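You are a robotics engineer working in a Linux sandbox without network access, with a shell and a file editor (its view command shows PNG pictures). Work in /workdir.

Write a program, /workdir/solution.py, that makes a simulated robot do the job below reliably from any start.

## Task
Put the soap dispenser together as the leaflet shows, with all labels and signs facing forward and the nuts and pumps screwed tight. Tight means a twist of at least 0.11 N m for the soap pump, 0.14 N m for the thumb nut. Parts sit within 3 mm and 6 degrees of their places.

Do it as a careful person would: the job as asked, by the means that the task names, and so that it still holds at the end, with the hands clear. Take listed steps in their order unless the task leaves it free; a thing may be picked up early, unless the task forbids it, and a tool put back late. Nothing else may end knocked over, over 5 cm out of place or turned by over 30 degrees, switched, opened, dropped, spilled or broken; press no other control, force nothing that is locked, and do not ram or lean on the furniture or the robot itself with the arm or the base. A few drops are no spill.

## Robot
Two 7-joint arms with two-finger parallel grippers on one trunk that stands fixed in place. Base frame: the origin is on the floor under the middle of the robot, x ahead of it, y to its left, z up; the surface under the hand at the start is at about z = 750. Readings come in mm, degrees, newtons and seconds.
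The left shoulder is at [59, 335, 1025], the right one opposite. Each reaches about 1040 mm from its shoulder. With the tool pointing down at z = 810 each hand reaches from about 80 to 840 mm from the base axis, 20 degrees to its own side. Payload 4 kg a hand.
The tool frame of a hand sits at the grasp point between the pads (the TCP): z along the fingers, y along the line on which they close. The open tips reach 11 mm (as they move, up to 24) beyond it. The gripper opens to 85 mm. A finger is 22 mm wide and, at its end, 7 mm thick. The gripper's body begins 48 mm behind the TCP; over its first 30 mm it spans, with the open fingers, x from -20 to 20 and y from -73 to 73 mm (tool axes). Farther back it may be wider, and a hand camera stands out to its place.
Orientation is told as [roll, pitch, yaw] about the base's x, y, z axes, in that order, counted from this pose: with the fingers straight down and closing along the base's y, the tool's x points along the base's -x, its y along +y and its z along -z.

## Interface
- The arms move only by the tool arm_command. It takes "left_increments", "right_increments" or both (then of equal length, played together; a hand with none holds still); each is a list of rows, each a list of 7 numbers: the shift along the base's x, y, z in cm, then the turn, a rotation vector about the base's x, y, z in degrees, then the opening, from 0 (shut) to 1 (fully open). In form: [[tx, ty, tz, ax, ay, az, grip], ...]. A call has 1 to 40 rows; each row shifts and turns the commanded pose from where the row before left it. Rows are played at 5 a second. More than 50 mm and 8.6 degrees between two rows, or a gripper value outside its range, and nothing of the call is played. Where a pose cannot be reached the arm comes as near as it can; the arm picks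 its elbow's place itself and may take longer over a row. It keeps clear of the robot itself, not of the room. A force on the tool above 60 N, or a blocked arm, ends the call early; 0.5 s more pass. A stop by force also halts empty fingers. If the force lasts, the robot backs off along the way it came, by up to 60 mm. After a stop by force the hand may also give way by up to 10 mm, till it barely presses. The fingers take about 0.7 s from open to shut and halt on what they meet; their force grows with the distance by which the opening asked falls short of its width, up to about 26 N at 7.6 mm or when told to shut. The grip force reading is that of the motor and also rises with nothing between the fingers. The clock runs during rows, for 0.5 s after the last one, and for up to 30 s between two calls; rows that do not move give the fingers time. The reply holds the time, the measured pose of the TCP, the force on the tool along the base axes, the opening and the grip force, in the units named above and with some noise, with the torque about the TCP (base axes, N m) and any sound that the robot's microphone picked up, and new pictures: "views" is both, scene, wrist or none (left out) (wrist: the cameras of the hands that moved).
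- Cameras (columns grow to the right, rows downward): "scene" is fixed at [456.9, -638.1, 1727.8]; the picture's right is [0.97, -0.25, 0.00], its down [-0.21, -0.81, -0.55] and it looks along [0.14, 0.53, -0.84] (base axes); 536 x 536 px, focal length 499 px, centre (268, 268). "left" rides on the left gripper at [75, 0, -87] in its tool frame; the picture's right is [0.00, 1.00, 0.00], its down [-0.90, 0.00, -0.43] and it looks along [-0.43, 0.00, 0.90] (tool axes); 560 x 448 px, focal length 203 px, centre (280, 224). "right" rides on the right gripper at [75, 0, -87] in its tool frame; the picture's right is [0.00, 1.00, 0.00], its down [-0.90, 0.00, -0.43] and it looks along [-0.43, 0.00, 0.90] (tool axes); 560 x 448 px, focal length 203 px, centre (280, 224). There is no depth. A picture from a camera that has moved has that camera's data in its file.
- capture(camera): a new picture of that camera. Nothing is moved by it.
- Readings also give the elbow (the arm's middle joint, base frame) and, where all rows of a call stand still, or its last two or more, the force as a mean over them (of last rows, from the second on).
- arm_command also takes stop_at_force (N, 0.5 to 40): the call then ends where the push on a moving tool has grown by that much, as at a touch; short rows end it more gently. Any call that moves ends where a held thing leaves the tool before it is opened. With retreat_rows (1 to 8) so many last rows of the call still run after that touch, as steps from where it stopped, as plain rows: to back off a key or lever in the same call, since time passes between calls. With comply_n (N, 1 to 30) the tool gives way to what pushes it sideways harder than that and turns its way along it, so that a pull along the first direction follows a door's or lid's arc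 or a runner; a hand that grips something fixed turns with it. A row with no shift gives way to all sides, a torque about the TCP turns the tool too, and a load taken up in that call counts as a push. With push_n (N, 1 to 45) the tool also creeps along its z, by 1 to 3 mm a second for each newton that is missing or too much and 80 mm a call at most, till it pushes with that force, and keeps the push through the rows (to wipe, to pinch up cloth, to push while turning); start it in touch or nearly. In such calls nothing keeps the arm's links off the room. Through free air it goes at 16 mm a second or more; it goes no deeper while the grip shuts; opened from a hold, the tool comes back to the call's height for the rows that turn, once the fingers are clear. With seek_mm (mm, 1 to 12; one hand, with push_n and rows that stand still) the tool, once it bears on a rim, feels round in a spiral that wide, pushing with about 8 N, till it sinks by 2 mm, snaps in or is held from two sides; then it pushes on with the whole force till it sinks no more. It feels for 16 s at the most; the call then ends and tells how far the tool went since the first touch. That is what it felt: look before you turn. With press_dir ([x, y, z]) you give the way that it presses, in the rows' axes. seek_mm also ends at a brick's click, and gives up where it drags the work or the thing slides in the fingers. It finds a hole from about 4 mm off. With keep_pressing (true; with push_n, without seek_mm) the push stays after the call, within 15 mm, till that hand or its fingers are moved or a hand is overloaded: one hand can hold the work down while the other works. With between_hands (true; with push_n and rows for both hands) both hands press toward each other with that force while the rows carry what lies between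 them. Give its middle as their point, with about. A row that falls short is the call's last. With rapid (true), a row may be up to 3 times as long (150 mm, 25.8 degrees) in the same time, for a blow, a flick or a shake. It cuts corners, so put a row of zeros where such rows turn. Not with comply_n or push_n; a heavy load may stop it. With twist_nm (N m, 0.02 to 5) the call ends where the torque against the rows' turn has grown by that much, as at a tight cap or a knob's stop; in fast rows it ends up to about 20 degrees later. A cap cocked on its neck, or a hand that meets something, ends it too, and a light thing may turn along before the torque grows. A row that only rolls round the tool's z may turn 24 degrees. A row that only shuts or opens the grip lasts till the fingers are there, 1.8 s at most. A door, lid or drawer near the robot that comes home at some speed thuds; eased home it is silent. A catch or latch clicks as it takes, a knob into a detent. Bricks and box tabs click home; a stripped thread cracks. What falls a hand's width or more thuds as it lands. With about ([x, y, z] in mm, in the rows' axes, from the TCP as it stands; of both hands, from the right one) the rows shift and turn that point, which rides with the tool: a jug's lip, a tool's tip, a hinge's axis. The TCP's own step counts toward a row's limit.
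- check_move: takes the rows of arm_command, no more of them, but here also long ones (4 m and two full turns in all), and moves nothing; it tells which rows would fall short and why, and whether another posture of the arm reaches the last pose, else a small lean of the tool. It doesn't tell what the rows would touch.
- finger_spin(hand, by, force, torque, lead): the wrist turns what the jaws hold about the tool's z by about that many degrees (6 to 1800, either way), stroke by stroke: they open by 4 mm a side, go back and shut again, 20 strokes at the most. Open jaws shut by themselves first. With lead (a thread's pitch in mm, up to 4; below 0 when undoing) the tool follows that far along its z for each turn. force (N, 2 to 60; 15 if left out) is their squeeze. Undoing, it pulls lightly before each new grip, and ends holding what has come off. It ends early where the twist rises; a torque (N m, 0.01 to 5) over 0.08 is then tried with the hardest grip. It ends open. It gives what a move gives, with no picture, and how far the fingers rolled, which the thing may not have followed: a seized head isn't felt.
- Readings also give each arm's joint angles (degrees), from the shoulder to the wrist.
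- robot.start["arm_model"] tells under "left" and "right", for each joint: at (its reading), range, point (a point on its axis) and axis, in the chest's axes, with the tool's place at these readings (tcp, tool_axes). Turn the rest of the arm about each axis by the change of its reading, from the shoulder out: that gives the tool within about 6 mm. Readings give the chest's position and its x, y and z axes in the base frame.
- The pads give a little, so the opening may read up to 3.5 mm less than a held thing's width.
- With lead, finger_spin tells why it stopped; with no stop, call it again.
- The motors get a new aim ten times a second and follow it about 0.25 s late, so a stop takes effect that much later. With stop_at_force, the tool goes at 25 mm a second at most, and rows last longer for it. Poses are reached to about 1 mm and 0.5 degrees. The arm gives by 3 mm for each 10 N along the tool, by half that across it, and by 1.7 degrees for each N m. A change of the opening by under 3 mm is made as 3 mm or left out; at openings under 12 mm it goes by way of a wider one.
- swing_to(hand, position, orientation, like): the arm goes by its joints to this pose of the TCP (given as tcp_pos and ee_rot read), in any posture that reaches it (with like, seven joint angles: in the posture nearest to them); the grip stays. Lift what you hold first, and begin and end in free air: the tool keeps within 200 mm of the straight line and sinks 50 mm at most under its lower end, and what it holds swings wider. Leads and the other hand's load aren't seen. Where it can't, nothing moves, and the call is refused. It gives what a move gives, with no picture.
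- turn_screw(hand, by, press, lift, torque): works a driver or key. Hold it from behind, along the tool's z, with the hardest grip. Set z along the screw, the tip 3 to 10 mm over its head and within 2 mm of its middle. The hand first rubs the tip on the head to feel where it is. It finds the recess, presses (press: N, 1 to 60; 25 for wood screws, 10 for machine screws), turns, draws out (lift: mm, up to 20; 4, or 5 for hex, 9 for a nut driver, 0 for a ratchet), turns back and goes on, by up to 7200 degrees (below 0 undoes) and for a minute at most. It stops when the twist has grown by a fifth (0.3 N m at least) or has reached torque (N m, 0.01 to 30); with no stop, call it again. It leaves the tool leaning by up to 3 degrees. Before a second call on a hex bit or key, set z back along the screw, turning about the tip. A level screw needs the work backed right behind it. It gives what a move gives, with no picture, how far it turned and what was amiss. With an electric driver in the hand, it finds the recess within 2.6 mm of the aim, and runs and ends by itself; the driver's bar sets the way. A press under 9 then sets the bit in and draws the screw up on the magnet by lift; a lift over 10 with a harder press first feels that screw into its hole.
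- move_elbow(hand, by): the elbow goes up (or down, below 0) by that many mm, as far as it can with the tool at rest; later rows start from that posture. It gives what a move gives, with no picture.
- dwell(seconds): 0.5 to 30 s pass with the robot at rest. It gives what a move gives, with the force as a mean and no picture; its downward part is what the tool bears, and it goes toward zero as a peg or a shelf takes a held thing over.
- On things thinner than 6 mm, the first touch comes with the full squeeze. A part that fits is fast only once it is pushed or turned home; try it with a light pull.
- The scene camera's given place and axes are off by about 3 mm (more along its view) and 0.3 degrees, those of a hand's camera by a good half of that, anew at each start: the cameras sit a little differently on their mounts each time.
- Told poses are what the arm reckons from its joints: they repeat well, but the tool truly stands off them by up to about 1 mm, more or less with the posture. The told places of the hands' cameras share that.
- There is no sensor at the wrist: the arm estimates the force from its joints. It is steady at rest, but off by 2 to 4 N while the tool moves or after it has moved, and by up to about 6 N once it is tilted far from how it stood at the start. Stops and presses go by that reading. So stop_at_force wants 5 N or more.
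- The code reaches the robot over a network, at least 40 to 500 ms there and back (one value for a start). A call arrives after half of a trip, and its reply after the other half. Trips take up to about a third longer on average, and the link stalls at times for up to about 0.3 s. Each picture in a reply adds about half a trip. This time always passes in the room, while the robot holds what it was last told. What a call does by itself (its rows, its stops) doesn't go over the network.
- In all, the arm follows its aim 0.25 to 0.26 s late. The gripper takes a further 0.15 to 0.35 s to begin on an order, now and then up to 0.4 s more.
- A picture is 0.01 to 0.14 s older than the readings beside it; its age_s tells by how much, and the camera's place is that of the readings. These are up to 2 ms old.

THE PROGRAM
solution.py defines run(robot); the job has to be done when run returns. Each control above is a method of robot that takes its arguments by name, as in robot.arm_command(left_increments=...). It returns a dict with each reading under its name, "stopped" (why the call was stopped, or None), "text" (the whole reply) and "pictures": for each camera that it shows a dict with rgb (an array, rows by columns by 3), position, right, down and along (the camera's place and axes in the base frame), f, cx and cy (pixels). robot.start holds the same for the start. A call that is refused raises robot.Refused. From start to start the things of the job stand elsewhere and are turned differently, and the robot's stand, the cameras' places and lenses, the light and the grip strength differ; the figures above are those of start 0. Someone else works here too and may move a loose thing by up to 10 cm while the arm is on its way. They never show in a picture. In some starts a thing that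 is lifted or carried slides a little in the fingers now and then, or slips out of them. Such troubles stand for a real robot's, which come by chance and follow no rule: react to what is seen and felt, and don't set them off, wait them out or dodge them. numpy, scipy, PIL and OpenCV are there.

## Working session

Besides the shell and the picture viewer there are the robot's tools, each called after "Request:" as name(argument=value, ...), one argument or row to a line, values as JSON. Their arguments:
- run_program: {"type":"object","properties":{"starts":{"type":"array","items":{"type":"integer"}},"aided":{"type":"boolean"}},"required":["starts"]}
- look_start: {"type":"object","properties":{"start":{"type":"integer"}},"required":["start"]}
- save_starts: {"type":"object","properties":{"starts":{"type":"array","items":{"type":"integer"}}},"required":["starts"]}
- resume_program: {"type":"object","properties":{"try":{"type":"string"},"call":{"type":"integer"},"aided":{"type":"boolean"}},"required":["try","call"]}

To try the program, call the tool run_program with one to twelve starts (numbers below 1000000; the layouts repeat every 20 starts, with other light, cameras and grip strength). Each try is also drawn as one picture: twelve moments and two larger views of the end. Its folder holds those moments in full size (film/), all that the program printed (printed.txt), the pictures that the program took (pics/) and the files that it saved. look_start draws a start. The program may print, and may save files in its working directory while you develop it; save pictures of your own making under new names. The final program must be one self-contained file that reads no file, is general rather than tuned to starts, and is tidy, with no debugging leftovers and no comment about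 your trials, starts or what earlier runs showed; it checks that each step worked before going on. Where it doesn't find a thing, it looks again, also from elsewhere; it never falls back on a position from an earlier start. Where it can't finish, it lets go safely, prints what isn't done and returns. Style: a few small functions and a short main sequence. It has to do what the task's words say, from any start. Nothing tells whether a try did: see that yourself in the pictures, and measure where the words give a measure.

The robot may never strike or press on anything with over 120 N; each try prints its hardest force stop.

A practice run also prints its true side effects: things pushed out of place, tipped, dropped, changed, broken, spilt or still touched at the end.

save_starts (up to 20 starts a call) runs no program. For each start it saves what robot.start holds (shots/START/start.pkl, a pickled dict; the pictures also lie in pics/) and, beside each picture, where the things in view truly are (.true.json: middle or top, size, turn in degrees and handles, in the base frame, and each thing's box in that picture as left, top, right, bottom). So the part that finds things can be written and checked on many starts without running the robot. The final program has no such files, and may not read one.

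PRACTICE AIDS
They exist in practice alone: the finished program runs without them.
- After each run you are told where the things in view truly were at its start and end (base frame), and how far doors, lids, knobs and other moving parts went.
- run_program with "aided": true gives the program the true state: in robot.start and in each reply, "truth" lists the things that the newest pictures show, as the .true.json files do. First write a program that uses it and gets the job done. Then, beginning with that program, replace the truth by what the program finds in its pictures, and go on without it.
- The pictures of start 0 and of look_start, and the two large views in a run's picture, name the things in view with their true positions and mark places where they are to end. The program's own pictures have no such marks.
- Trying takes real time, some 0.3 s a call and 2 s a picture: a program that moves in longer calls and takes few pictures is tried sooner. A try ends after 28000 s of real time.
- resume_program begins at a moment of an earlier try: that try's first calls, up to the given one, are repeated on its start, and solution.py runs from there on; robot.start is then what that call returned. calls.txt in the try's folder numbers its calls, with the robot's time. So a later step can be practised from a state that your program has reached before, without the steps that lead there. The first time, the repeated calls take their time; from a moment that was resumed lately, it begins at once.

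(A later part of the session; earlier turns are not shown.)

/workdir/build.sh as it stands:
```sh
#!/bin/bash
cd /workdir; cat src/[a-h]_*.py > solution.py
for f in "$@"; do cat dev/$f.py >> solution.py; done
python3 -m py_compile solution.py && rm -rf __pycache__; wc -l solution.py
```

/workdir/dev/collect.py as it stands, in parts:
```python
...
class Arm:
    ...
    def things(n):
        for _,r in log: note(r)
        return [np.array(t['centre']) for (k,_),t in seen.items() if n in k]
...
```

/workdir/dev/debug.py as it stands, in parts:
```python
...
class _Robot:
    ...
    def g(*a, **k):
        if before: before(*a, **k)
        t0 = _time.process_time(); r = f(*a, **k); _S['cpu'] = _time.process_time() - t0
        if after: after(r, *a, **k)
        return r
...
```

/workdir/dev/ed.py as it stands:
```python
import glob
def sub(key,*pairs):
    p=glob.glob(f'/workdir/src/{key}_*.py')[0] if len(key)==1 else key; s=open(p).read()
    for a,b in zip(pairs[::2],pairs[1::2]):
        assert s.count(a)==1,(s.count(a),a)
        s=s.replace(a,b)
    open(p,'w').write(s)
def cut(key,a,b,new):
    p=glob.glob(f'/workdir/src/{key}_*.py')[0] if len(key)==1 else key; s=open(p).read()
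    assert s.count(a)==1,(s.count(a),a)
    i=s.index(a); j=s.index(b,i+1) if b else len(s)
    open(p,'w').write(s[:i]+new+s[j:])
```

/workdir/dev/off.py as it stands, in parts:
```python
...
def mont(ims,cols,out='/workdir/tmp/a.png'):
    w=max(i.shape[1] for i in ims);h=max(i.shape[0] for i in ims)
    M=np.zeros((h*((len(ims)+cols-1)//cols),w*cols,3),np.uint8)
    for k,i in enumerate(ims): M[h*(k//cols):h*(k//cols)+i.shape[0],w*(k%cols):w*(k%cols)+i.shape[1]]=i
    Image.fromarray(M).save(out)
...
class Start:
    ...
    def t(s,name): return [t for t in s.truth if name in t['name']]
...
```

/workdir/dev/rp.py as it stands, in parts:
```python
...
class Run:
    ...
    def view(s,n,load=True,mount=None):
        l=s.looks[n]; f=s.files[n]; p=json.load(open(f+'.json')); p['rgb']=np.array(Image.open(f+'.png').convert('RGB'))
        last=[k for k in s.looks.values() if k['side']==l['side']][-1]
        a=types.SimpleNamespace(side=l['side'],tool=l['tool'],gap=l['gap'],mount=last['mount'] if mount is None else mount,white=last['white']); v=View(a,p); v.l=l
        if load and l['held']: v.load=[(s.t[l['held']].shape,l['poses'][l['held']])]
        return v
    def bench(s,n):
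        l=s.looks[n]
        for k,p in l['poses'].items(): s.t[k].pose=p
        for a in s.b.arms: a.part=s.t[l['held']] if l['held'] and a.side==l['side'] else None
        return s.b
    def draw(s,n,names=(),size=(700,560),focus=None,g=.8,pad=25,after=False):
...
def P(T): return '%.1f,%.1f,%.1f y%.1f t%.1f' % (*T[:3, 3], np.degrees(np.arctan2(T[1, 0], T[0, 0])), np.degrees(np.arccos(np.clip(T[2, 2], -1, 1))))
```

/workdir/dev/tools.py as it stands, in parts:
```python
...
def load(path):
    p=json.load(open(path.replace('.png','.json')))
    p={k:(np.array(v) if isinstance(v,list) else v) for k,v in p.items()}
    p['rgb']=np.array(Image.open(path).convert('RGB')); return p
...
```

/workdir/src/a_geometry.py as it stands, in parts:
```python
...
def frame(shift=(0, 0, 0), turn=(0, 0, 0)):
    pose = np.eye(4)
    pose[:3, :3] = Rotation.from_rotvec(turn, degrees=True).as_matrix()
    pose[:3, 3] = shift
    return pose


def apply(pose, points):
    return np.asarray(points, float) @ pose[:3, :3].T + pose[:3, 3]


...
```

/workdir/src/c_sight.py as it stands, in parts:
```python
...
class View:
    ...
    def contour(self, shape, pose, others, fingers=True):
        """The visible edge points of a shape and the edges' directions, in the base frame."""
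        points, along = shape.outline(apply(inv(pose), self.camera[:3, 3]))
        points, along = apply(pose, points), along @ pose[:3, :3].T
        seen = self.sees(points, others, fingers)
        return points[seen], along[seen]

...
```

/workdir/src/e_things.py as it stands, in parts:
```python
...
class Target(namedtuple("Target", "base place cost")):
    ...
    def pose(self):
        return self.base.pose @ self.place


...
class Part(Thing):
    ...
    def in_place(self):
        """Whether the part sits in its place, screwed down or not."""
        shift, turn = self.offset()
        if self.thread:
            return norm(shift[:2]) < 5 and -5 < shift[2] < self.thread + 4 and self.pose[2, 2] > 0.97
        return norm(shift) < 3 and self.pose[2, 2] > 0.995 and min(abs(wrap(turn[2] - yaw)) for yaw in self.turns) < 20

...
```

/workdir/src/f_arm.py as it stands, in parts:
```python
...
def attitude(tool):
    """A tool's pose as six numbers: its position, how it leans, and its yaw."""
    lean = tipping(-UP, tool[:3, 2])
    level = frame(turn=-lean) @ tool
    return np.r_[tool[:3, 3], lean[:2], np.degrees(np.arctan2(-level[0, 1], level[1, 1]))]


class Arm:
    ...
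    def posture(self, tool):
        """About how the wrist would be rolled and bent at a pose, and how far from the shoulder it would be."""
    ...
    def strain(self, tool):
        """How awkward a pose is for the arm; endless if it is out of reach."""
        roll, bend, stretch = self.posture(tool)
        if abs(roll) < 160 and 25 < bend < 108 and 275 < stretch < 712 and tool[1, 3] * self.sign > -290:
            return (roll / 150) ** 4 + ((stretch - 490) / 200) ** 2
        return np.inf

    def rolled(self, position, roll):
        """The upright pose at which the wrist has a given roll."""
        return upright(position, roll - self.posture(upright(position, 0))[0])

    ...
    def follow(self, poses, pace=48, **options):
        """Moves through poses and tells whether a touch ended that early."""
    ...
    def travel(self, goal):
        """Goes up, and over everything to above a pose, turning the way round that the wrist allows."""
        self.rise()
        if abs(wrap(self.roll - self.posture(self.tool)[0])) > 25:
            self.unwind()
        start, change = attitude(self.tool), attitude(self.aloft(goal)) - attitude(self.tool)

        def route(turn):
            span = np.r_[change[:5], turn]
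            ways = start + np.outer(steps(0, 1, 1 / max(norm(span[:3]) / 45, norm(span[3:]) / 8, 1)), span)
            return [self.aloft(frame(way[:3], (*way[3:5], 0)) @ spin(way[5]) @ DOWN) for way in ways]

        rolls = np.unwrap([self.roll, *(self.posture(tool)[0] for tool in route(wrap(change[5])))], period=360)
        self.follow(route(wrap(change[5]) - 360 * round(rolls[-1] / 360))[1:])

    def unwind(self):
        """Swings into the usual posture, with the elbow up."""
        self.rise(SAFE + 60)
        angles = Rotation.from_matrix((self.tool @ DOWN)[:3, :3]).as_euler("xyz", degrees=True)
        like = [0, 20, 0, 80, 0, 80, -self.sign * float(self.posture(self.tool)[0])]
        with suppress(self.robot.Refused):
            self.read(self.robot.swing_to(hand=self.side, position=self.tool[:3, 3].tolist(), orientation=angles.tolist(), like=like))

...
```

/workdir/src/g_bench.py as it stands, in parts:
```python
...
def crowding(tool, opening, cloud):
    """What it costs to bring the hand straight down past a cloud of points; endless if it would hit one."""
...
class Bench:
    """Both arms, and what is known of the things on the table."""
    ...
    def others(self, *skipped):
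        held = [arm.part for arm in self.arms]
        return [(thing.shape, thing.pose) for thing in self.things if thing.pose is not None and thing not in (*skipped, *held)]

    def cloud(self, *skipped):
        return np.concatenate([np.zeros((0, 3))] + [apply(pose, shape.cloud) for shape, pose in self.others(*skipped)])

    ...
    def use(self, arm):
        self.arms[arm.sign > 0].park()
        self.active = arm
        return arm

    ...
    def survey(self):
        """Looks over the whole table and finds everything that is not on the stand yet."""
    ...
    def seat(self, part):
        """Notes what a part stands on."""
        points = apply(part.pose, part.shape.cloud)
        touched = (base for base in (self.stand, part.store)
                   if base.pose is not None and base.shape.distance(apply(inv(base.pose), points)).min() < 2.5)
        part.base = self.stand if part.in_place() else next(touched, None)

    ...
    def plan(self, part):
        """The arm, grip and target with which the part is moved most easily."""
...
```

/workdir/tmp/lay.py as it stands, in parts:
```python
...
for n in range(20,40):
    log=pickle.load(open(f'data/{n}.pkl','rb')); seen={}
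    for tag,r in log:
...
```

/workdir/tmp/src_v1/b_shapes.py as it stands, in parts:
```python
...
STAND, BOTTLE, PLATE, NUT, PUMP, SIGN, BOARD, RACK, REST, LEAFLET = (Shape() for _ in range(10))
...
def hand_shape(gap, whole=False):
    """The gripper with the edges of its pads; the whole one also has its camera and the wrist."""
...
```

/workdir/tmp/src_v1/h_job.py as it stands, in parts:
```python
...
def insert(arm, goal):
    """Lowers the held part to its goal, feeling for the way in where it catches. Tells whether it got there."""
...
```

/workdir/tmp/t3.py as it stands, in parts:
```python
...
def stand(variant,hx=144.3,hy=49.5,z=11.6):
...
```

```bash
cd /workdir && cat > tmp/q.py <<'EOF'
import sys; sys.path.insert(0,'dev')
from rp import *
R=Run('021_start2')
ims=[R.draw(n,['refill board','body wash refill'],size=(690,552)) for n in (106,112)]
mont(ims,2)
v=R.view(112); b=R.bench(112); t=R.t['refill board']; print(len(v.contour(t.shape,t.pose,b.others(t))[0]))
EOF
OMP_NUM_THREADS=1 python3 tmp/q.py
```

```text
0
```

View /workdir/tmp/a.png

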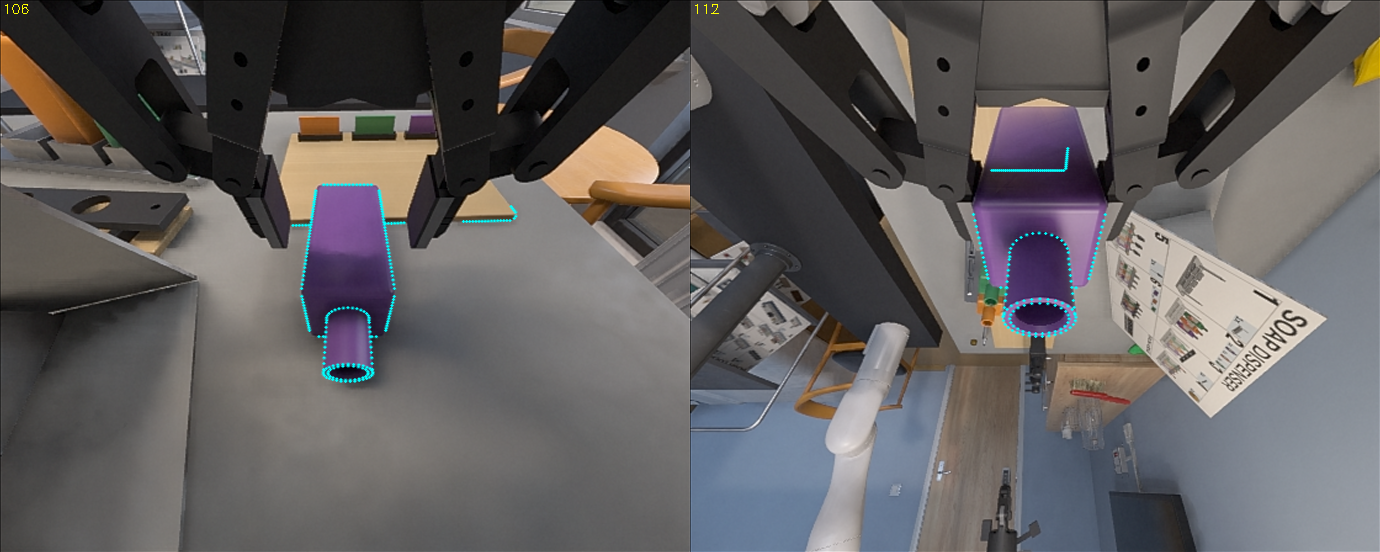

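```bash
cd /workdir && cat > dev/plans.py <<'EOF'
"""offline: survey on stored views, then plan chains"""
import sys,time; sys.path.insert(0,'/workdir/dev')
from rp import *
import rp
def bench(n,fresh=False):
    b=Bench(types.SimpleNamespace(start=rp._start,Refused=KeyError)); f=f'/workdir/tmp/survey{n}.pkl'
    try:
        assert not fresh
        S=pickle.load(open(f,'rb'))
        for t in b.things: t.pose=S[t.name]
    except (FileNotFoundError,AssertionError):
        s=Start(n,ns); V=s.v('survey'); b.overview=lambda:V
        for a in b.arms: a.mount=frame()
        b.survey(); pickle.dump({t.name:t.pose for t in b.things},open(f,'wb'))
        _MID = {STAND: (0, 0, 67.5), BOTTLE: (0, 0, 67.5), PLATE: (0, 0, 4), NUT: (0, 0, 7), PUMP: (0, -7.5, -26), SIGN: (0, 0, 14), BOARD: (0, 0, 8), RACK: (0, 0, 59), LEAFLET: (0, 0, 133), REST: (0, 0, 10)}
        for t in b.things[:-1]:
            key = 'soap pump' if t.shape is PUMP else 'thumb nut' if t.shape is NUT else t.name
            if t.pose is None: print(n,t.name,'MISSING'); continue
            c=apply(t.pose,_MID[t.shape]); T=s.t(key)
            if not T: continue
            u=min(T,key=lambda u:norm(c-u['centre'])); tilt=np.degrees(np.arccos(np.clip(t.pose[2,2],-1,1)))
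            if norm(c-u['centre'])>2.5 or abs(tilt-u['tilt'])>2.5: print(n,t.name,'err',c-u['centre'],'tilt %.0f/%d'%(tilt,u['tilt']))
    for p in b.parts:
        if p.pose is not None: b.seat(p)
    return b
def chain(b,n,show=6):
    for p in b.parts:
        if p.pose is None: continue
        for k in range(4):
            if p.in_place(): break
            try: arm,g,t=b.plan(p)
            except Trouble as e: print(n,p.name,e,P(p.pose)); break
            cl=b.cloud(p); r0,r1=(crowding(q@g.pose,g.opening,np.r_[cl,apply(q,p.shape.cloud)]) for q in (p.pose,t.pose))
            s0,s1=arm.strain(p.pose@g.pose),arm.strain(t.pose@g.pose)
            if g.cost+t.cost+r0+r1+s0+s1>show: print(n,p.name,arm.side,'grip %.1f room %.1f %.1f strain %.1f %.1f'%(g.cost,r0,r1,s0,s1),'->',t.base.name,'lean',attitude(p.pose@g.pose)[3:5],attitude(t.pose@g.pose)[3:5])
            p.pose,p.base=t.pose,t.base
        p.pose=b.stand.pose@p.place
if __name__=='__main__':
    for n in map(int,sys.argv[2:]): chain(bench(n,sys.argv[1]=='fresh'),n); sys.stdout.flush()
EOF
export OMP_NUM_THREADS=1; time ( python3 dev/plans.py fresh $(seq 20 29) > tmp/o1 2>&1 & python3 dev/plans.py fresh $(seq 30 39) > tmp/o2 2>&1; wait ); cat tmp/o1 tmp/o2
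```

```text
Still running in the background as job /tmp/bash_jobs.1000/a6f71823e40e (pid 6217).
```

```bash
cd /workdir && cat tmp/o1 tmp/o2; ls tmp/survey*; top -bn1 | head -12
```

```text
20 right thumb nut there is no room to take it 696.5,-507.9,760.5 y26.2 t85.0
20 shampoo sign right grip 1.2 room 3.5 1.5 strain 0.8 0.4 -> stand lean [  0.12 -25.  ] [-16.35 -18.91]
20 conditioner sign right grip 1.0 room 1.5 6.5 strain 0.6 0.1 -> stand lean [  0.1 -20. ] [-13.08 -15.13]
20 body wash sign left grip 0.0 room 1.5 1.5 strain 0.0 0.0 -> refill board lean [-0.  0.] [-0.  0.]
20 body wash sign right grip 1.0 room 1.5 6.5 strain 1.0 0.0 -> stand lean [  0.1 -20. ] [-13.08 -15.13]
21 right thumb nut err [ 0.03 -1.68 -3.57] tilt 0/0
21 shampoo sign right grip 1.2 room 3.5 1.5 strain 0.4 0.4 -> stand lean [  0.41 -25.  ] [-0.94 24.98]
21 conditioner sign right grip 1.0 room 1.5 6.5 strain 0.2 0.3 -> stand lean [  0.32 -20.  ] [-0.75 19.99]
21 body wash sign right grip 1.0 room 1.5 6.5 strain 1.0 0.5 -> stand lean [  0.32 -20.  ] [-0.75 19.99]
22 shampoo sign err [ 477.87 -763.49  -15.66] tilt 90/0
22 body wash refill left grip 5.8 room 0.5 0.5 strain 0.9 1.1 -> refill board lean [ 0.47 14.99] [-75.   -0.3]
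22 shampoo sign there is no room to take it 843.9,-442.3,756.3 y85.0 t90.0
22 conditioner sign right grip 1.0 room 1.5 6.5 strain 0.6 0.2 -> stand lean [  0.08 -20.  ] [ -4.29 -19.53]
22 body wash sign left grip 1.0 room 1.5 1.5 strain 0.1 0.1 -> refill board lean [-0.07 20.  ] [-0.08 20.  ]
22 body wash sign right grip 1.0 room 1.5 6.5 strain 0.6 0.5 -> stand lean [  0.08 -20.  ] [ -4.29 -19.53]
23 right thumb nut right grip 0.8 room 6.5 0.5 strain 1.5 0.7 -> stand lean [ 7.47 13.01] [13.39  6.76]
23 shampoo sign right grip 1.2 room 3.5 1.5 strain 0.3 0.0 -> stand lean [ -0.04 -25.  ] [-13.69 -20.92]
23 conditioner sign right grip 1.0 room 1.5 6.5 strain 0.1 0.2 -> stand lean [ -0.03 -20.  ] [-10.95 -16.73]
23 body wash sign left grip 1.0 room 1.5 1.5 strain 0.1 0.0 -> refill board lean [ 0.04 20.  ] [ 0.03 20.  ]
23 body wash sign right grip 1.0 room 1.5 6.5 strain 0.1 0.6 -> stand lean [ -0.03 -20.  ] [-10.95 -16.73]
24 shampoo refill there is no room to take it 555.7,233.9,778.3 y-176.8 t89.7
24 shampoo sign there is no room to take it 429.1,370.2,758.0 y-89.9 t0.0
24 conditioner sign left grip 0.0 room 1.5 1.5 strain 0.3 1.5 -> refill board lean [0. 0.] [ 0. -0.]
24 conditioner sign left grip 1.5 room 1.5 6.5 strain 0.1 1.1 -> stand lean [-0.06 30.  ] [-11.39 -27.76]
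24 body wash sign left grip 0.0 room 1.5 1.5 strain 0.2 0.3 -> refill board lean [0. 0.] [ 0. -0.]
24 body wash sign left grip 0.0 room 1.5 1.5 strain 0.3 0.2 -> refill board lean [ 0. -0.] [ 0. -0.]
24 body wash sign left grip 0.0 room 1.5 1.5 strain 0.2 0.3 -> refill board lean [ 0. -0.] [ 0. -0.]
24 body wash sign left grip 0.0 room 1.5 1.5 strain 0.3 0.2 -> refill board lean [ 0. -0.] [ 0. -0.]
25 right thumb nut MISSING
25 body wash sign err [-0.64 -0.52 -0.89] tilt 3/0
25 left thumb nut left grip 2.2 room 6.5 0.5 strain 0.9 0.0 -> stand lean [ 11.9 -43.4] [-42.01  16.14]
25 shampoo sign right grip 1.2 room 3.5 1.5 strain 0.8 0.2 -> stand lean [  0.08 -25.  ] [  3.9  -24.69]
25 conditioner sign right grip 1.5 room 1.5 6.5 strain 0.2 0.6 -> stand lean [  0.11 -30.  ] [  4.68 -29.63]
25 body wash sign left grip 0.0 room 1.5 1.5 strain 0.2 0.2 -> refill board lean [-0.52  3.11] [ 0. -0.]
25 body wash sign right grip 1.5 room 1.5 6.5 strain 0.2 1.0 -> stand lean [  0.11 -30.  ] [  4.68 -29.63]
26 right thumb nut err [-0.48 -0.41  2.7 ] tilt 5/0
26 shampoo refill there is no room to take it 536.8,196.0,773.7 y4.9 t90.0
26 shampoo sign there is no room to take it 430.0,320.7,758.0 y-90.0 t0.0
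26 conditioner sign right grip 1.0 room 1.5 6.5 strain 0.7 0.0 -> stand lean [  0.02 -20.  ] [-14.12 -14.16]
26 body wash sign left grip 0.0 room 1.5 1.5 strain 0.3 0.3 -> refill board lean [0. 0.] [-0. -0.]
26 body wash sign right grip 1.0 room 1.5 6.5 strain 0.7 0.1 -> stand lean [  0.02 -20.  ] [-14.12 -14.16]
27 shampoo sign right grip 1.2 room 3.5 1.5 strain 0.5 0.2 -> stand lean [ -0.02 -25.  ] [-2.4  24.88]
27 conditioner sign right grip 1.0 room 1.5 6.5 strain 0.2 0.2 -> stand lean [ -0.02 -20.  ] [-1.92 19.91]
27 body wash sign left grip 1.0 room 1.5 1.5 strain 0.3 0.2 -> refill board lean [ 0.02 20.  ] [ 0.02 20.  ]
27 body wash sign right grip 1.0 room 1.5 6.5 strain 0.2 0.3 -> stand lean [ -0.02 -20.  ] [-1.92 19.91]
30 left thumb nut err [-0.23 -1.95 -2.04] tilt 0/27
30 right thumb nut err [ 0.5  -1.27  0.16] tilt 90/86
30 right thumb nut right grip 3.0 room 3.5 3.5 strain 0.6 1.3 -> pump board lean [29.93  2.02] [60.    0.02]
30 shampoo sign right grip 1.2 room 3.5 1.5 strain 0.3 0.5 -> stand lean [ -0.02 -25.  ] [  0.62 -24.99]
30 conditioner sign right grip 1.2 room 1.5 6.5 strain 0.1 1.1 -> stand lean [ -0. -25.] [  0.62 -24.99]
30 body wash sign left grip 1.0 room 1.5 1.5 strain 0.1 0.0 -> refill board lean [ 0.01 20.  ] [ 0.01 20.  ]
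30 body wash sign left grip 0.0 room 1.5 1.5 strain 0.3 0.5 -> refill board lean [ 0. -0.] [ 0. -0.]
30 body wash sign left grip 0.0 room 1.5 1.5 strain 0.5 0.3 -> refill board lean [ 0. -0.] [ 0. -0.]
30 body wash sign left grip 0.0 room 1.5 1.5 strain 0.3 0.5 -> refill board lean [ 0. -0.] [ 0. -0.]
31 right thumb nut MISSING
31 shampoo sign right grip 1.2 room 3.5 1.5 strain 0.2 0.0 -> stand lean [  0.03 -25.  ] [-18.63 -16.67]
31 conditioner sign right grip 1.0 room 1.5 6.5 strain 0.1 0.2 -> stand lean [  0.03 -20.  ] [-14.91 -13.33]
31 body wash sign left grip 1.0 room 1.5 1.5 strain 0.3 0.1 -> refill board lean [-0.02 20.  ] [-0.03 20.  ]
31 body wash sign right grip 1.0 room 1.5 6.5 strain 0.1 0.5 -> stand lean [  0.03 -20.  ] [-14.91 -13.33]
32 right thumb nut err [ 4.17  0.11 -0.85] tilt 90/86
32 shampoo refill there is no room to take it 459.3,144.3,777.1 y-179.2 t90.0
32 right thumb nut there is no room to take it 282.2,-289.0,760.2 y91.1 t90.0
32 shampoo sign right grip 1.2 room 3.5 1.5 strain 0.5 0.0 -> stand lean [ -0.07 -25.  ] [-0.33 25.  ]
32 conditioner sign right grip 1.0 room 1.5 6.5 strain 0.2 0.1 -> stand lean [ -0.06 -20.  ] [-0.26 20.  ]
32 body wash sign left grip 1.0 room 1.5 1.5 strain 0.3 0.2 -> refill board lean [ 0.35 20.  ] [ 0.05 20.  ]
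32 body wash sign right grip 1.0 room 1.5 6.5 strain 0.2 0.2 -> stand lean [ -0.05 -20.  ] [-0.26 20.  ]
33 left thumb nut err [ 0.61 -0.12 -3.77] tilt 0/0
33 shampoo sign err [ 1.52 -4.71  2.67] tilt 0/0
33 shampoo sign there is no room to take it 481.5,315.3,760.7 y-88.6 t0.0
33 conditioner sign right grip 1.0 room 1.5 6.5 strain 1.0 0.2 -> stand lean [  0.01 -20.  ] [  0.54 -19.99]
33 body wash sign left grip 0.0 room 1.5 1.5 strain 0.1 0.1 -> refill board lean [0. 0.] [-0.  0.]
33 body wash sign right grip 1.5 room 1.5 6.5 strain 0.7 0.3 -> stand lean [  0.01 -30.  ] [  0.81 -29.99]
34 leaflet err [-1.29 -2.31 -0.  ] tilt 0/0
34 shampoo sign left grip 1.5 room 3.5 1.5 strain 1.1 0.0 -> stand lean [  0.06 -30.  ] [ 18.73 -23.43]
34 conditioner sign left grip 0.0 room 1.5 1.5 strain 0.9 0.0 -> refill board lean [ 0. -0.] [-0.  0.]
34 conditioner sign left grip 1.0 room 1.5 6.5 strain 0.1 0.3 -> stand lean [-0.04 20.  ] [ 12.49 -15.62]
34 body wash sign left grip 0.0 room 1.5 1.5 strain 0.1 0.0 -> refill board lean [ 0. -0.] [-0.  0.]
34 body wash sign left grip 0.0 room 1.5 1.5 strain 0.0 0.1 -> refill board lean [-0.  0.] [-0.  0.]
34 body wash sign left grip 1.5 room 1.5 6.5 strain 1.1 0.7 -> stand lean [  0.06 -30.  ] [ 18.73 -23.43]
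35 left thumb nut err [-0.55  0.43  2.48] tilt 0/0
35 right thumb nut err [448.48 883.29   4.95] tilt 0/0
35 shampoo sign right grip 1.2 room 3.5 1.5 strain 0.2 0.1 -> stand lean [ -0.04 -25.  ] [-6.52 24.14]
35 conditioner sign right grip 1.0 room 1.5 6.5 strain 0.1 0.1 -> stand lean [ -0.04 -20.  ] [-5.21 19.31]
35 body wash sign right grip 1.0 room 1.5 6.5 strain 0.8 0.2 -> stand lean [ -0.04 -20.  ] [-5.21 19.31]
36 right thumb nut MISSING
36 body wash refill left grip 3.5 room 1.5 3.5 strain 0.4 0.3 -> stand lean [-29.95  -1.66] [-29.34  -6.26]
36 shampoo sign left grip 1.5 room 3.5 1.5 strain 1.1 0.0 -> stand lean [  0.01 -30.  ] [  6.26 -29.34]
36 conditioner sign left grip 1.5 room 1.5 6.5 strain 0.7 0.2 -> stand lean [  0.01 -30.  ] [  6.26 -29.34]
36 body wash sign left grip 0.0 room 1.5 1.5 strain 0.1 0.0 -> refill board lean [ 0. -0.] [ 0. -0.]
36 body wash sign left grip 1.5 room 1.5 6.5 strain 0.7 0.6 -> stand lean [  0.01 -30.  ] [  6.26 -29.34]
tmp/survey20.pkl
tmp/survey21.pkl
tmp/survey22.pkl
tmp/survey23.pkl
tmp/survey24.pkl
tmp/survey25.pkl
tmp/survey26.pkl
tmp/survey27.pkl
tmp/survey30.pkl
tmp/survey31.pkl
tmp/survey32.pkl
tmp/survey33.pkl
tmp/survey34.pkl
tmp/survey35.pkl
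tmp/survey36.pkl
tmp/survey37.pkl
top - 16:22:49 up  5:43,  0 users,  load average: 2.50, 2.26, 1.27
Tasks: 84 total, 3 running, 81 sleep, 0 d-sleep, 0 stopped, 0 zombie
%Cpu(s): 90.7 us,  2.3 sy,  0.0 ni,  2.3 id,  0.0 wa,  0.0 hi,  0.0 si,  4.7 st 
MiB Mem :   3984.7 total,   2796.5 free,   1024.8 used,    391.3 buff/cache     
MiB Swap:      0.0 total,      0.0 free,      0.0 used.   2959.9 avail Mem 

  PID USER      PR  NI    VIRT    RES    SHR S  %CPU  %MEM     TIME+ COMMAND
 6221 agent     20   0  787460 406796  51240 R  92.6  10.0   7:46.80 python3.13
 6224 agent     20   0  787344 406748  51200 R  82.8  10.0   7:39.19 python3.13
  440 root      20   0   38188  20896   5648 S   4.9   0.5   1:15.94 python3.13
    1 root      10 -10   66512  14064  10076 S   0.0   0.3   1:05.77 process_a+
    2 root      20   0       0      0      0 S   0.0   0.0   0:00.00 kthreadd
```

```bash
cd /workdir && grep -hE "^(28|29|37|38|39) " tmp/o1 tmp/o2 | grep -v "sign.*-> stand"; cat > tmp/q.py <<'EOF'
import sys; sys.path.insert(0,'dev')
from plans import *
def topmap(b,size=460,x0=250,y0=-560,s=.41):
    im=np.full((int(700*s),int(1120*s),3),255,np.uint8)
    col={'shampoo':(0,160,0),'conditioner':(255,140,0),'body':(150,0,200),'left':(200,160,0),'right':(200,160,0)}
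    for t in b.things+[b.rest]:
        if t.pose is None: continue
        c=(0,0,0) if 'pump' in t.name and t.loose else col.get(t.name.split()[0],(150,150,150))
        for p in apply(t.pose,t.shape.cloud): 
            u,v=int((560-p[1])*s),int((930-p[0])*s)
            if 0<=u<im.shape[1] and 0<=v<im.shape[0]: im[v,u]=c
    return im
if __name__=='__main__':
    ims=[]
    for n in map(int,sys.argv[1:]):
        im=topmap(bench(n),s=.62); cv2.putText(im,str(n),(5,20),0,.7,(255,0,0)); ims.append(im)
    mont(ims,2)
EOF
cp tmp/q.py dev/topmap.py; OMP_NUM_THREADS=1 python3 dev/topmap.py 20 22 24 26 30 32
```

```text
28 right thumb nut MISSING
28 body wash sign left grip 0.0 room 1.5 1.5 strain 0.3 0.2 -> refill board lean [0. 0.] [ 0. -0.]
37 shampoo sign there is no room to take it 329.8,319.2,758.0 y-90.0 t0.0
37 conditioner sign right grip 0.0 room 1.5 1.5 strain 0.9 0.7 -> refill board lean [0. 0.] [ 0. -0.]
37 body wash sign left grip 1.0 room 1.5 1.5 strain 0.2 0.2 -> refill board lean [ 0.01 20.  ] [ 0. 20.]
37 body wash sign left grip 1.0 room 1.5 1.5 strain 0.2 0.2 -> refill board lean [ 0. 20.] [ 0. 20.]
37 body wash sign left grip 1.0 room 1.5 1.5 strain 0.2 0.2 -> refill board lean [ 0. 20.] [ 0. 20.]
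37 body wash sign left grip 1.0 room 1.5 1.5 strain 0.2 0.2 -> refill board lean [ 0. 20.] [ 0. 20.]
38 right thumb nut err [330.63 664.19  -3.71] tilt 11/0
38 shampoo sign there is no room to take it 429.5,370.1,758.0 y-90.0 t0.0
38 body wash sign left grip 0.0 room 1.5 1.5 strain 0.2 0.3 -> refill board lean [-0.  0.] [-0. -0.]
38 body wash sign left grip 0.0 room 1.5 1.5 strain 0.3 0.2 -> refill board lean [-0. -0.] [-0. -0.]
38 body wash sign left grip 0.0 room 1.5 1.5 strain 0.2 0.3 -> refill board lean [-0. -0.] [-0. -0.]
38 body wash sign left grip 0.0 room 1.5 1.5 strain 0.3 0.2 -> refill board lean [-0. -0.] [-0. -0.]
39 right thumb nut MISSING
39 shampoo sign there is no room to take it 430.7,320.7,758.0 y-90.1 t0.0
39 body wash sign left grip 0.0 room 1.5 1.5 strain 0.3 0.3 -> refill board lean [0. 0.] [ 0. -0.]
```

View /workdir/tmp/a.png

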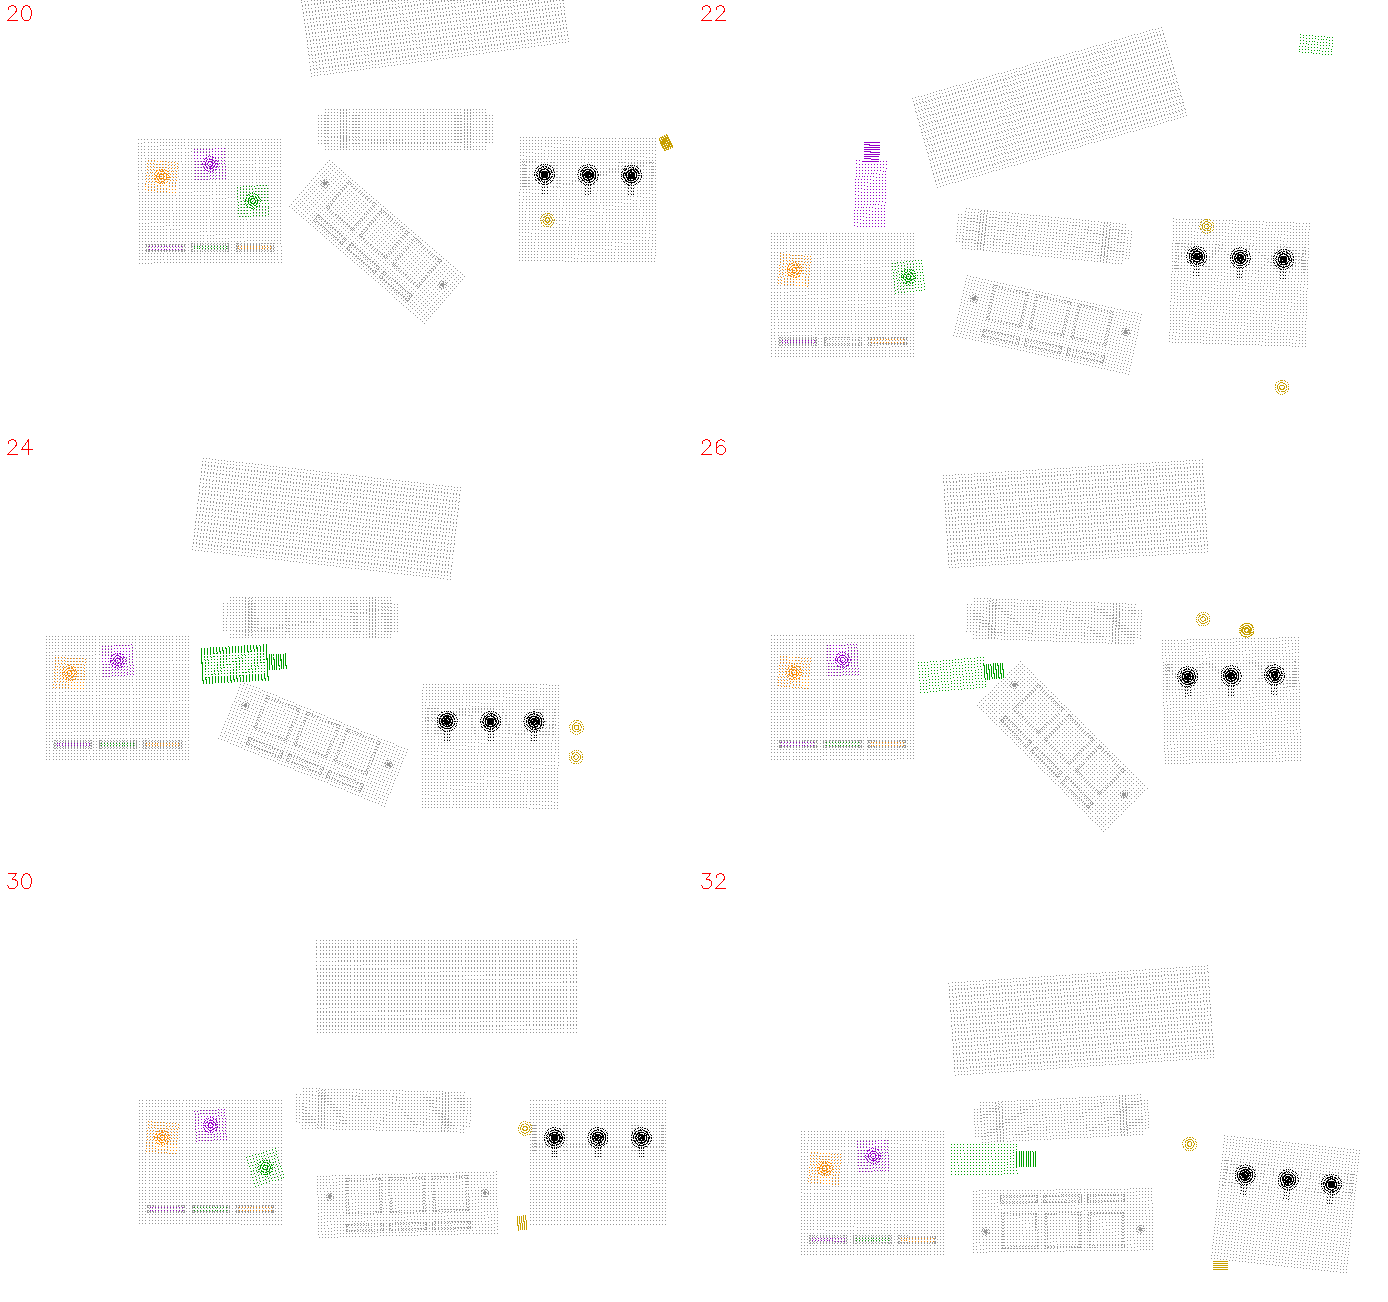

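```bash
cd /workdir && cat > dev/exp3.py <<'EOF'

def run(robot):
    np.set_printoptions(precision=0, suppress=True)
    print([j["range"] for j in robot.start["arm_model"]["left"]["joints"]] if "joints" in robot.start["arm_model"]["left"] else robot.start["arm_model"]["left"])
    b = Bench(robot)
    for arm in b.arms[:1]:
        b.use(arm); arm.opening = 58
        for pos in (370, 80), (480, -40), (430, 370):
            for sg in 1, -1:
                def pose(roll, z=1000): return arm.rolled((*pos, z), roll) @ frame(turn=(0, -25, 0))
                try:
                    arm.travel(pose(sg * 110)); arm.unwind(); out = []
                    for r in (140, 160, 180, 200):
                        arm.follow([pose(sg * (r - 10)), pose(sg * r)])
                        t = robot.check_move(**{arm.side + "_increments": [[0, 0, -4.4, 0, 0, 0, .7]] * 5})["text"]
                        print(pos, sg * r, "model", np.array(arm.posture(arm.tool)), np.array(arm.reply[arm.side + "_joint angles"]), np.array(arm.reply[arm.side + "_elbow"]), t[:70].replace("\n", " "))
                except Trouble as e: print(e, arm.reply["text"][:200])
                arm.follow([pose(sg * r) for r in (170, 150, 130, 110)]); arm.unwind()
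EOF
./build.sh exp3
```

```text
1157 solution.py
```

Request:
run_program(
  starts=[0],
  aided=true,
)

```text
start 0: the program ran to its end; ended at 157 s after 86 calls; force stops 0; side effects: none; picture: runs/032_start0/film.png
truly, at the start (base frame, mm): dispenser stand middle [540.0, -50.0, 817.0], turned -131.0 degrees; shampoo refill middle [605.0, 151.0, 825.0], turned -177.0 degrees; shampoo sign middle [530.0, 220.0, 772.0], turned -90.0 degrees; conditioner refill middle [645.0, 298.0, 825.0], turned -95.0 degrees; conditioner sign middle [530.0, 148.0, 772.0], turned -90.0 degrees; body wash refill middle [665.0, 220.0, 825.0], turned -87.0 degrees; body wash sign middle [530.0, 292.0, 772.0], turned -90.0 degrees; lock plate middle [720.0, -95.0, 774.0], turned -90.0 degrees; soap pump middle [640.0, -319.0, 842.0], turned -90.0 degrees; soap pump middle [640.0, -389.0, 842.0], turned -90.0 degrees; soap pump middle [639.0, -459.0, 842.0], turned -90.0 degrees; thumb nut middle [700.0, -515.0, 761.0], turned 26.0 degrees; thumb nut middle [575.0, -324.0, 765.0], turned 157.0 degrees; refill board middle [605.0, 220.0, 758.0], turned -90.0 degrees; pump board middle [608.0, -389.0, 809.0], turned -90.0 degrees
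truly, at the end (base frame, mm): dispenser stand middle [540.0, -50.0, 817.0], turned -131.0 degrees; shampoo refill middle [605.0, 151.0, 825.0], turned -177.0 degrees; shampoo sign middle [530.0, 220.0, 772.0], turned -90.0 degrees; conditioner refill middle [645.0, 298.0, 825.0], turned -95.0 degrees; conditioner sign middle [530.0, 148.0, 772.0], turned -90.0 degrees; body wash refill middle [665.0, 220.0, 825.0], turned -87.0 degrees; body wash sign middle [530.0, 292.0, 772.0], turned -90.0 degrees; lock plate middle [720.0, -95.0, 774.0], turned -90.0 degrees; soap pump middle [640.0, -319.0, 842.0], turned -90.0 degrees; soap pump middle [640.0, -389.0, 842.0], turned -90.0 degrees; soap pump middle [639.0, -459.0, 842.0], turned -90.0 degrees; thumb nut middle [700.0, -515.0, 761.0], turned 26.0 degrees; thumb nut middle [575.0, -324.0, 765.0], turned 157.0 degrees; refill board middle [605.0, 220.0, 758.0], turned -90.0 degrees; pump board middle [608.0, -389.0, 809.0], turned -90.0 degrees
 -16.  121.   -3.   33. -175.] [  64.  334. 1446.] every row is in reach
(370, 80) -140 model [-107.   48.  395.] [ 20.   6. -35. 117.  31.  46. 112.] [  98.  323. 1444.] every row is in reach
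(370, 80) -160 model [-139.   38.  376.] [ 10.   2. -35. 120.  15.  35. 151.] [  71.  335. 1445.] every row is in reach
(370, 80) -180 model [177.  34. 375.] [-40.  11. -84. 120.  15.  35. 175.] [ 111.  387. 1439.] every row is in reach
(370, 80) -200 model [136.  39. 388.] [-40.  33. -96. 117.  37.  46. 175.] [ 223.  483. 1381.] every row is in reach
(480, -40) 140 model [119.  54. 544.] [  26.   27.   -7.   86.  -22.   55. -114.] [ 232.  254. 1401.] every row is in reach
(480, -40) 160 model [147.  44. 517.] [  34.   22.    1.   93.  -19.   45. -136.] [ 194.  244. 1414.] every row is in reach
(480, -40) 180 model [-178.   40.  503.] [  48.   20.   11.   96.  -11.   40. -165.] [ 164.  224. 1419.] every row is in reach
(480, -40) 200 model [-144.   44.  509.] [  82.   27.   54.   96.  -26.   44. -174.] [  96.  136. 1397.] every row is in reach
(480, -40) -140 model [-116.   53.  530.] [ 32.  27. -28.  89.  38.  55. 112.] [ 222.  234. 1401.] every row is in reach
(480, -40) -160 model [-144.   43.  507.] [ 21.  25. -36.  94.  35.  46. 135.] [ 227.  274. 1407.] every row is in reach
(480, -40) -180 model [-178.   40.  504.] [  8.  28. -48.  94.  30.  44. 161.] [ 253.  311. 1398.] every row is in reach
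(480, -40) -200 model [147.  43. 515.] [ -7.  41. -72.  92.  42.  52. 175.] [ 328.  371. 1346.] every row is in reach
(430, 370) 140 model [105.  49. 394.] [-18.   4.   8. 117. -31.  53. -94.] [  90.  346. 1444.] every row is in reach
(430, 370) 160 model [134.  39. 367.] [ -14.   -1.    6.  122.  -25.   42. -121.] [  55.  334. 1446.] every row is in reach
(430, 370) 180 model [176.  34. 353.] [ -12.   -3.   -1.  125.  -10.   34. -159.] [  35.  330. 1445.] every row is in reach
(430, 370) 200 model [-139.   38.  355.] [-103.  -31.  -69.  123.  -46.   50. -142.] [ 101.  114. 1384.] every row is in reach
(430, 370) -140 model [-106.   48.  373.] [  2.   1.  -7. 121.  27.  44. 117.] [  64.  335. 1446.] every row is in reach
(430, 370) -160 model [-139.   38.  354.] [ -1.  -3.  -1. 125.  13.  35. 154.] [  37.  335. 1445.] every row is in reach
(430, 370) -180 model [176.  34. 352.] [ 62. -12.  64. 126.  16.  35. 174.] [  28.  409. 1437.] every row is in reach
(430, 370) -200 model [134.  39. 368.] [ 83. -33.  73. 124.  36.  46. 176.] [  44.  555. 1380.] every row is in reach
```

```bash
cd /workdir && cat > tmp/e1.py <<'EOF'
import sys; sys.path.insert(0,'/workdir/dev')
from ed import *
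sub('f','if abs(roll) < 160 and 25 < bend','if 25 < bend','360 * round(rolls[-1] / 360)','360 * int(rolls[-1] / 195)')
EOF
python3 tmp/e1.py; cat > tmp/q.py <<'EOF'
import sys; sys.path.insert(0,'dev')
from plans import *
for n,name in ((24,'shampoo refill'),(26,'shampoo refill'),(32,'shampoo refill'),(20,'right thumb nut'),(32,'right thumb nut')):
    b=bench(n); p=[p for p in b.parts if p.name==name][0]; cl=np.r_[b.cloud(p),apply(p.pose,p.shape.cloud)]
    print(n,name,P(p.pose),'stand',P(b.stand.pose),'rack',P(p.store.pose)); t0=time.time(); k=0
    for g in p.grips:
        T=p.pose@g.pose; r=crowding(T,g.opening,cl); k+=1
        if r<np.inf and (p.shape is BOTTLE or abs(attitude(g.pose)[3:5]).max()>10): print('  grip',attitude(g.pose).round(),'pick',attitude(T)[3:].round(),'room',r,'strain',[round(a.strain(T),1) for a in b.arms], [np.round(a.posture(T)) for a in b.arms][p.shape is NUT])
    print('ms per crowding',(time.time()-t0)/k*1e3,len(cl),len(hand_shape(34,True).cloud))
EOF
OMP_NUM_THREADS=1 python3 tmp/q.py
```

```text
24 shampoo refill 555.7,233.9,778.3 y-176.8 t89.7 stand 429.8,54.9,750.0 y-112.3 t0.0 rack 504.1,370.3,750.0 y-89.9 t0.0
ms per crowding 66.68427959084511 45892 55228
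26 shampoo refill 536.8,196.0,773.7 y4.9 t90.0 stand 425.8,-33.8,750.0 y-134.9 t0.0 rack 505.0,320.8,750.0 y-89.9 t0.0
  grip [  0.  10.  82. -90.   0. -90.] pick [  0.   0. -85.] room 0.5 strain [np.float64(0.6), np.float64(0.8)] [128.  46. 537.]
ms per crowding 68.66569817066193 45892 55228
32 shampoo refill 459.3,144.3,777.1 y-179.2 t90.0 stand 361.5,-35.0,750.0 y90.8 t0.0 rack 405.5,272.0,750.0 y-90.2 t0.0
ms per crowding 66.14599749445915 45892 55228
20 right thumb nut 696.5,-507.9,760.5 y26.2 t85.0 stand 540.3,-48.5,750.0 y-130.8 t0.0 rack 608.0,-387.9,750.0 y-90.5 t0.0
  grip [  0.  12.  28. -30.   0. -90.] pick [ 50.  24. -63.] room 0.5 strain [inf, inf] [134. 128. 874.]
  grip [  5.  20.  21. -58.  16.  75.] pick [ 17.  23. 112.] room 1.5 strain [inf, inf] [-51. 119. 817.]
  grip [  0.  17.  26. -45.   0.  90.] pick [ 36.  17. 117.] room 0.5 strain [inf, inf] [-44. 120. 824.]
  grip [  0.  21.  21. -60.   0.  90.] pick [ 23.  10. 116.] room 0.5 strain [inf, inf] [-43. 111. 766.]
  grip [ -5.  20.  21. -58. -16. 105.] pick [ 29.  -1. 121.] room 1.5 strain [inf, inf] [-30.  92. 721.]
  grip [   5.   20.   21.  -58.   16. -105.] pick [ 17.  23. -68.] room 1.5 strain [inf, inf] [129. 119. 817.]
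  grip [  0.  17.  26. -45.   0. -90.] pick [ 36.  17. -63.] room 0.5 strain [inf, inf] [136. 120. 824.]
  grip [  0.  21.  21. -60.   0. -90.] pick [ 23.  10. -64.] room 0.5 strain [inf, inf] [137. 111. 766.]
  grip [ -5.  20.  21. -58. -16. -75.] pick [ 29.  -1. -59.] room 1.5 strain [inf, inf] [150.  92. 721.]
ms per crowding 26.2793258384422 45892 55228
32 right thumb nut 282.2,-289.0,760.2 y91.1 t90.0 stand 361.5,-35.0,750.0 y90.8 t0.0 rack 387.5,-394.1,750.0 y-96.3 t0.0
  grip [   5.   20.   21.  -58.   16. -105.] pick [-14.  30.  -3.] room 6.5 strain [np.float64(1.6), np.float64(1.0)] [147.  58. 417.]
ms per crowding 59.374829133351646 45892 55228
```

```bash
cd /workdir && cat > tmp/q.py <<'EOF'
import sys; sys.path.insert(0,'dev')
from plans import *
for n in range(20,40):
    b=bench(n); log=pickle.load(open(f'data/{n}.pkl','rb')); seen=[]
    for tag,r in log:
        for t in r.get('truth',[]):
            if 'nut' in t['name'] and not any(norm(np.subtract(u['centre'],t['centre']))<10 for u in seen): seen.append(t)
    rack=b.parts[4].store.pose
    print(n,[ (t['centre'],apply(inv(rack),t['centre']).round().tolist(),t['tilt'],'ok' if any(p.pose is not None and norm(p.pose[:3,3]-t['centre'])<15 for p in b.parts[4:6]) else 'MISS') for t in seen],[P(p.pose) for p in b.parts[4:6] if p.pose is not None and not any(norm(p.pose[:3,3]-t['centre'])<15 for t in seen)])
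EOF
OMP_NUM_THREADS=1 python3 tmp/q.py
```

```text
20 [([700.0, -515.0, 761.0], [126.0, 93.0, 11.0], 86, 'ok'), ([575.0, -324.0, 765.0], [-64.0, -34.0, 15.0], 0, 'ok')] []
21 [([417.0, -482.0, 765.0], [86.0, -73.0, 15.0], 0, 'ok'), ([582.0, -524.0, 765.0], [103.0, 97.0, 15.0], 0, 'ok')] []
22 [([305.0, -388.0, 757.0], [74.0, -167.0, 7.0], 0, 'ok'), ([565.0, -267.0, 765.0], [-56.0, 89.0, 15.0], 0, 'ok')] []
23 [([369.0, -470.0, 765.0], [107.0, -91.0, 15.0], 0, 'ok'), ([346.0, -393.0, 757.0], [33.0, -121.0, 7.0], 0, 'ok')] []
24 [([456.0, -370.0, 757.0], [139.0, 30.0, 7.0], 0, 'ok'), ([408.0, -369.0, 757.0], [138.0, -18.0, 7.0], 0, 'ok')] []
25 [([440.0, -473.0, 765.0], [83.0, -76.0, 15.0], 0, 'MISS'), ([500.0, -238.0, 757.0], [-141.0, 16.0, 7.0], 0, 'ok')] []
26 [([614.0, -331.0, 757.0], [26.0, 113.0, 7.0], 0, 'ok'), ([631.0, -262.0, 757.0], [-42.0, 132.0, 7.0], 0, 'ok')] []
27 [([404.0, -360.0, 765.0], [-16.0, -43.0, 15.0], 0, 'ok'), ([414.0, -470.0, 765.0], [94.0, -53.0, 15.0], 0, 'ok')] []
28 [([447.0, -294.0, 765.0], [-43.0, -84.0, 15.0], 0, 'ok'), ([410.0, -421.0, 765.0], [89.0, -90.0, 15.0], 0, 'MISS')] []
29 [([447.0, -340.0, 757.0], [-72.0, -144.0, 7.0], 0, 'ok'), ([450.0, -414.0, 757.0], [2.0, -135.0, 7.0], 0, 'ok')] []
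30 [([510.0, -285.0, 762.0], [-119.0, 55.0, 12.0], 27, 'ok'), ([357.0, -281.0, 761.0], [-123.0, -98.0, 11.0], 86, 'ok')] []
31 [([276.0, -298.0, 757.0], [-49.0, -170.0, 7.0], 0, 'ok'), ([423.0, -316.0, 765.0], [-64.0, -22.0, 15.0], 0, 'MISS')] []
32 [([285.0, -289.0, 761.0], [-93.0, -113.0, 11.0], 86, 'ok'), ([485.0, -240.0, 757.0], [-164.0, 80.0, 7.0], 0, 'ok')] []
33 [([664.0, -348.0, 765.0], [1.0, 99.0, 15.0], 0, 'ok'), ([489.0, -216.0, 765.0], [-101.0, -95.0, 15.0], 0, 'ok')] []
34 [([485.0, -525.0, 757.0], [129.0, -87.0, 7.0], 0, 'ok'), ([509.0, -309.0, 765.0], [-87.0, -65.0, 15.0], 0, 'ok')] []
35 [([410.0, -485.0, 765.0], [92.0, -78.0, 15.0], 0, 'MISS'), ([490.0, -523.0, 757.0], [129.0, 3.0, 7.0], 0, 'ok')] ['938.5,360.3,755.0 y0.1 t0.0']
36 [([636.0, -488.0, 765.0], [49.0, 88.0, 15.0], 0, 'MISS'), ([489.0, -419.0, 765.0], [4.0, -68.0, 15.0], 0, 'ok')] []
37 [([310.0, -236.0, 765.0], [-63.0, -89.0, 15.0], 0, 'ok'), ([514.0, -421.0, 757.0], [80.0, 147.0, 7.0], 0, 'ok')] []
38 [([406.0, -365.0, 765.0], [96.0, -67.0, 15.0], 0, 'MISS'), ([593.0, -278.0, 765.0], [-27.0, 99.0, 15.0], 0, 'ok')] ['922.4,385.6,754.4 y-0.4 t11.2']
39 [([588.0, -299.0, 765.0], [-64.0, 86.0, 15.0], 0, 'MISS'), ([480.0, -269.0, 765.0], [-68.0, -26.0, 15.0], 0, 'ok')] []
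```

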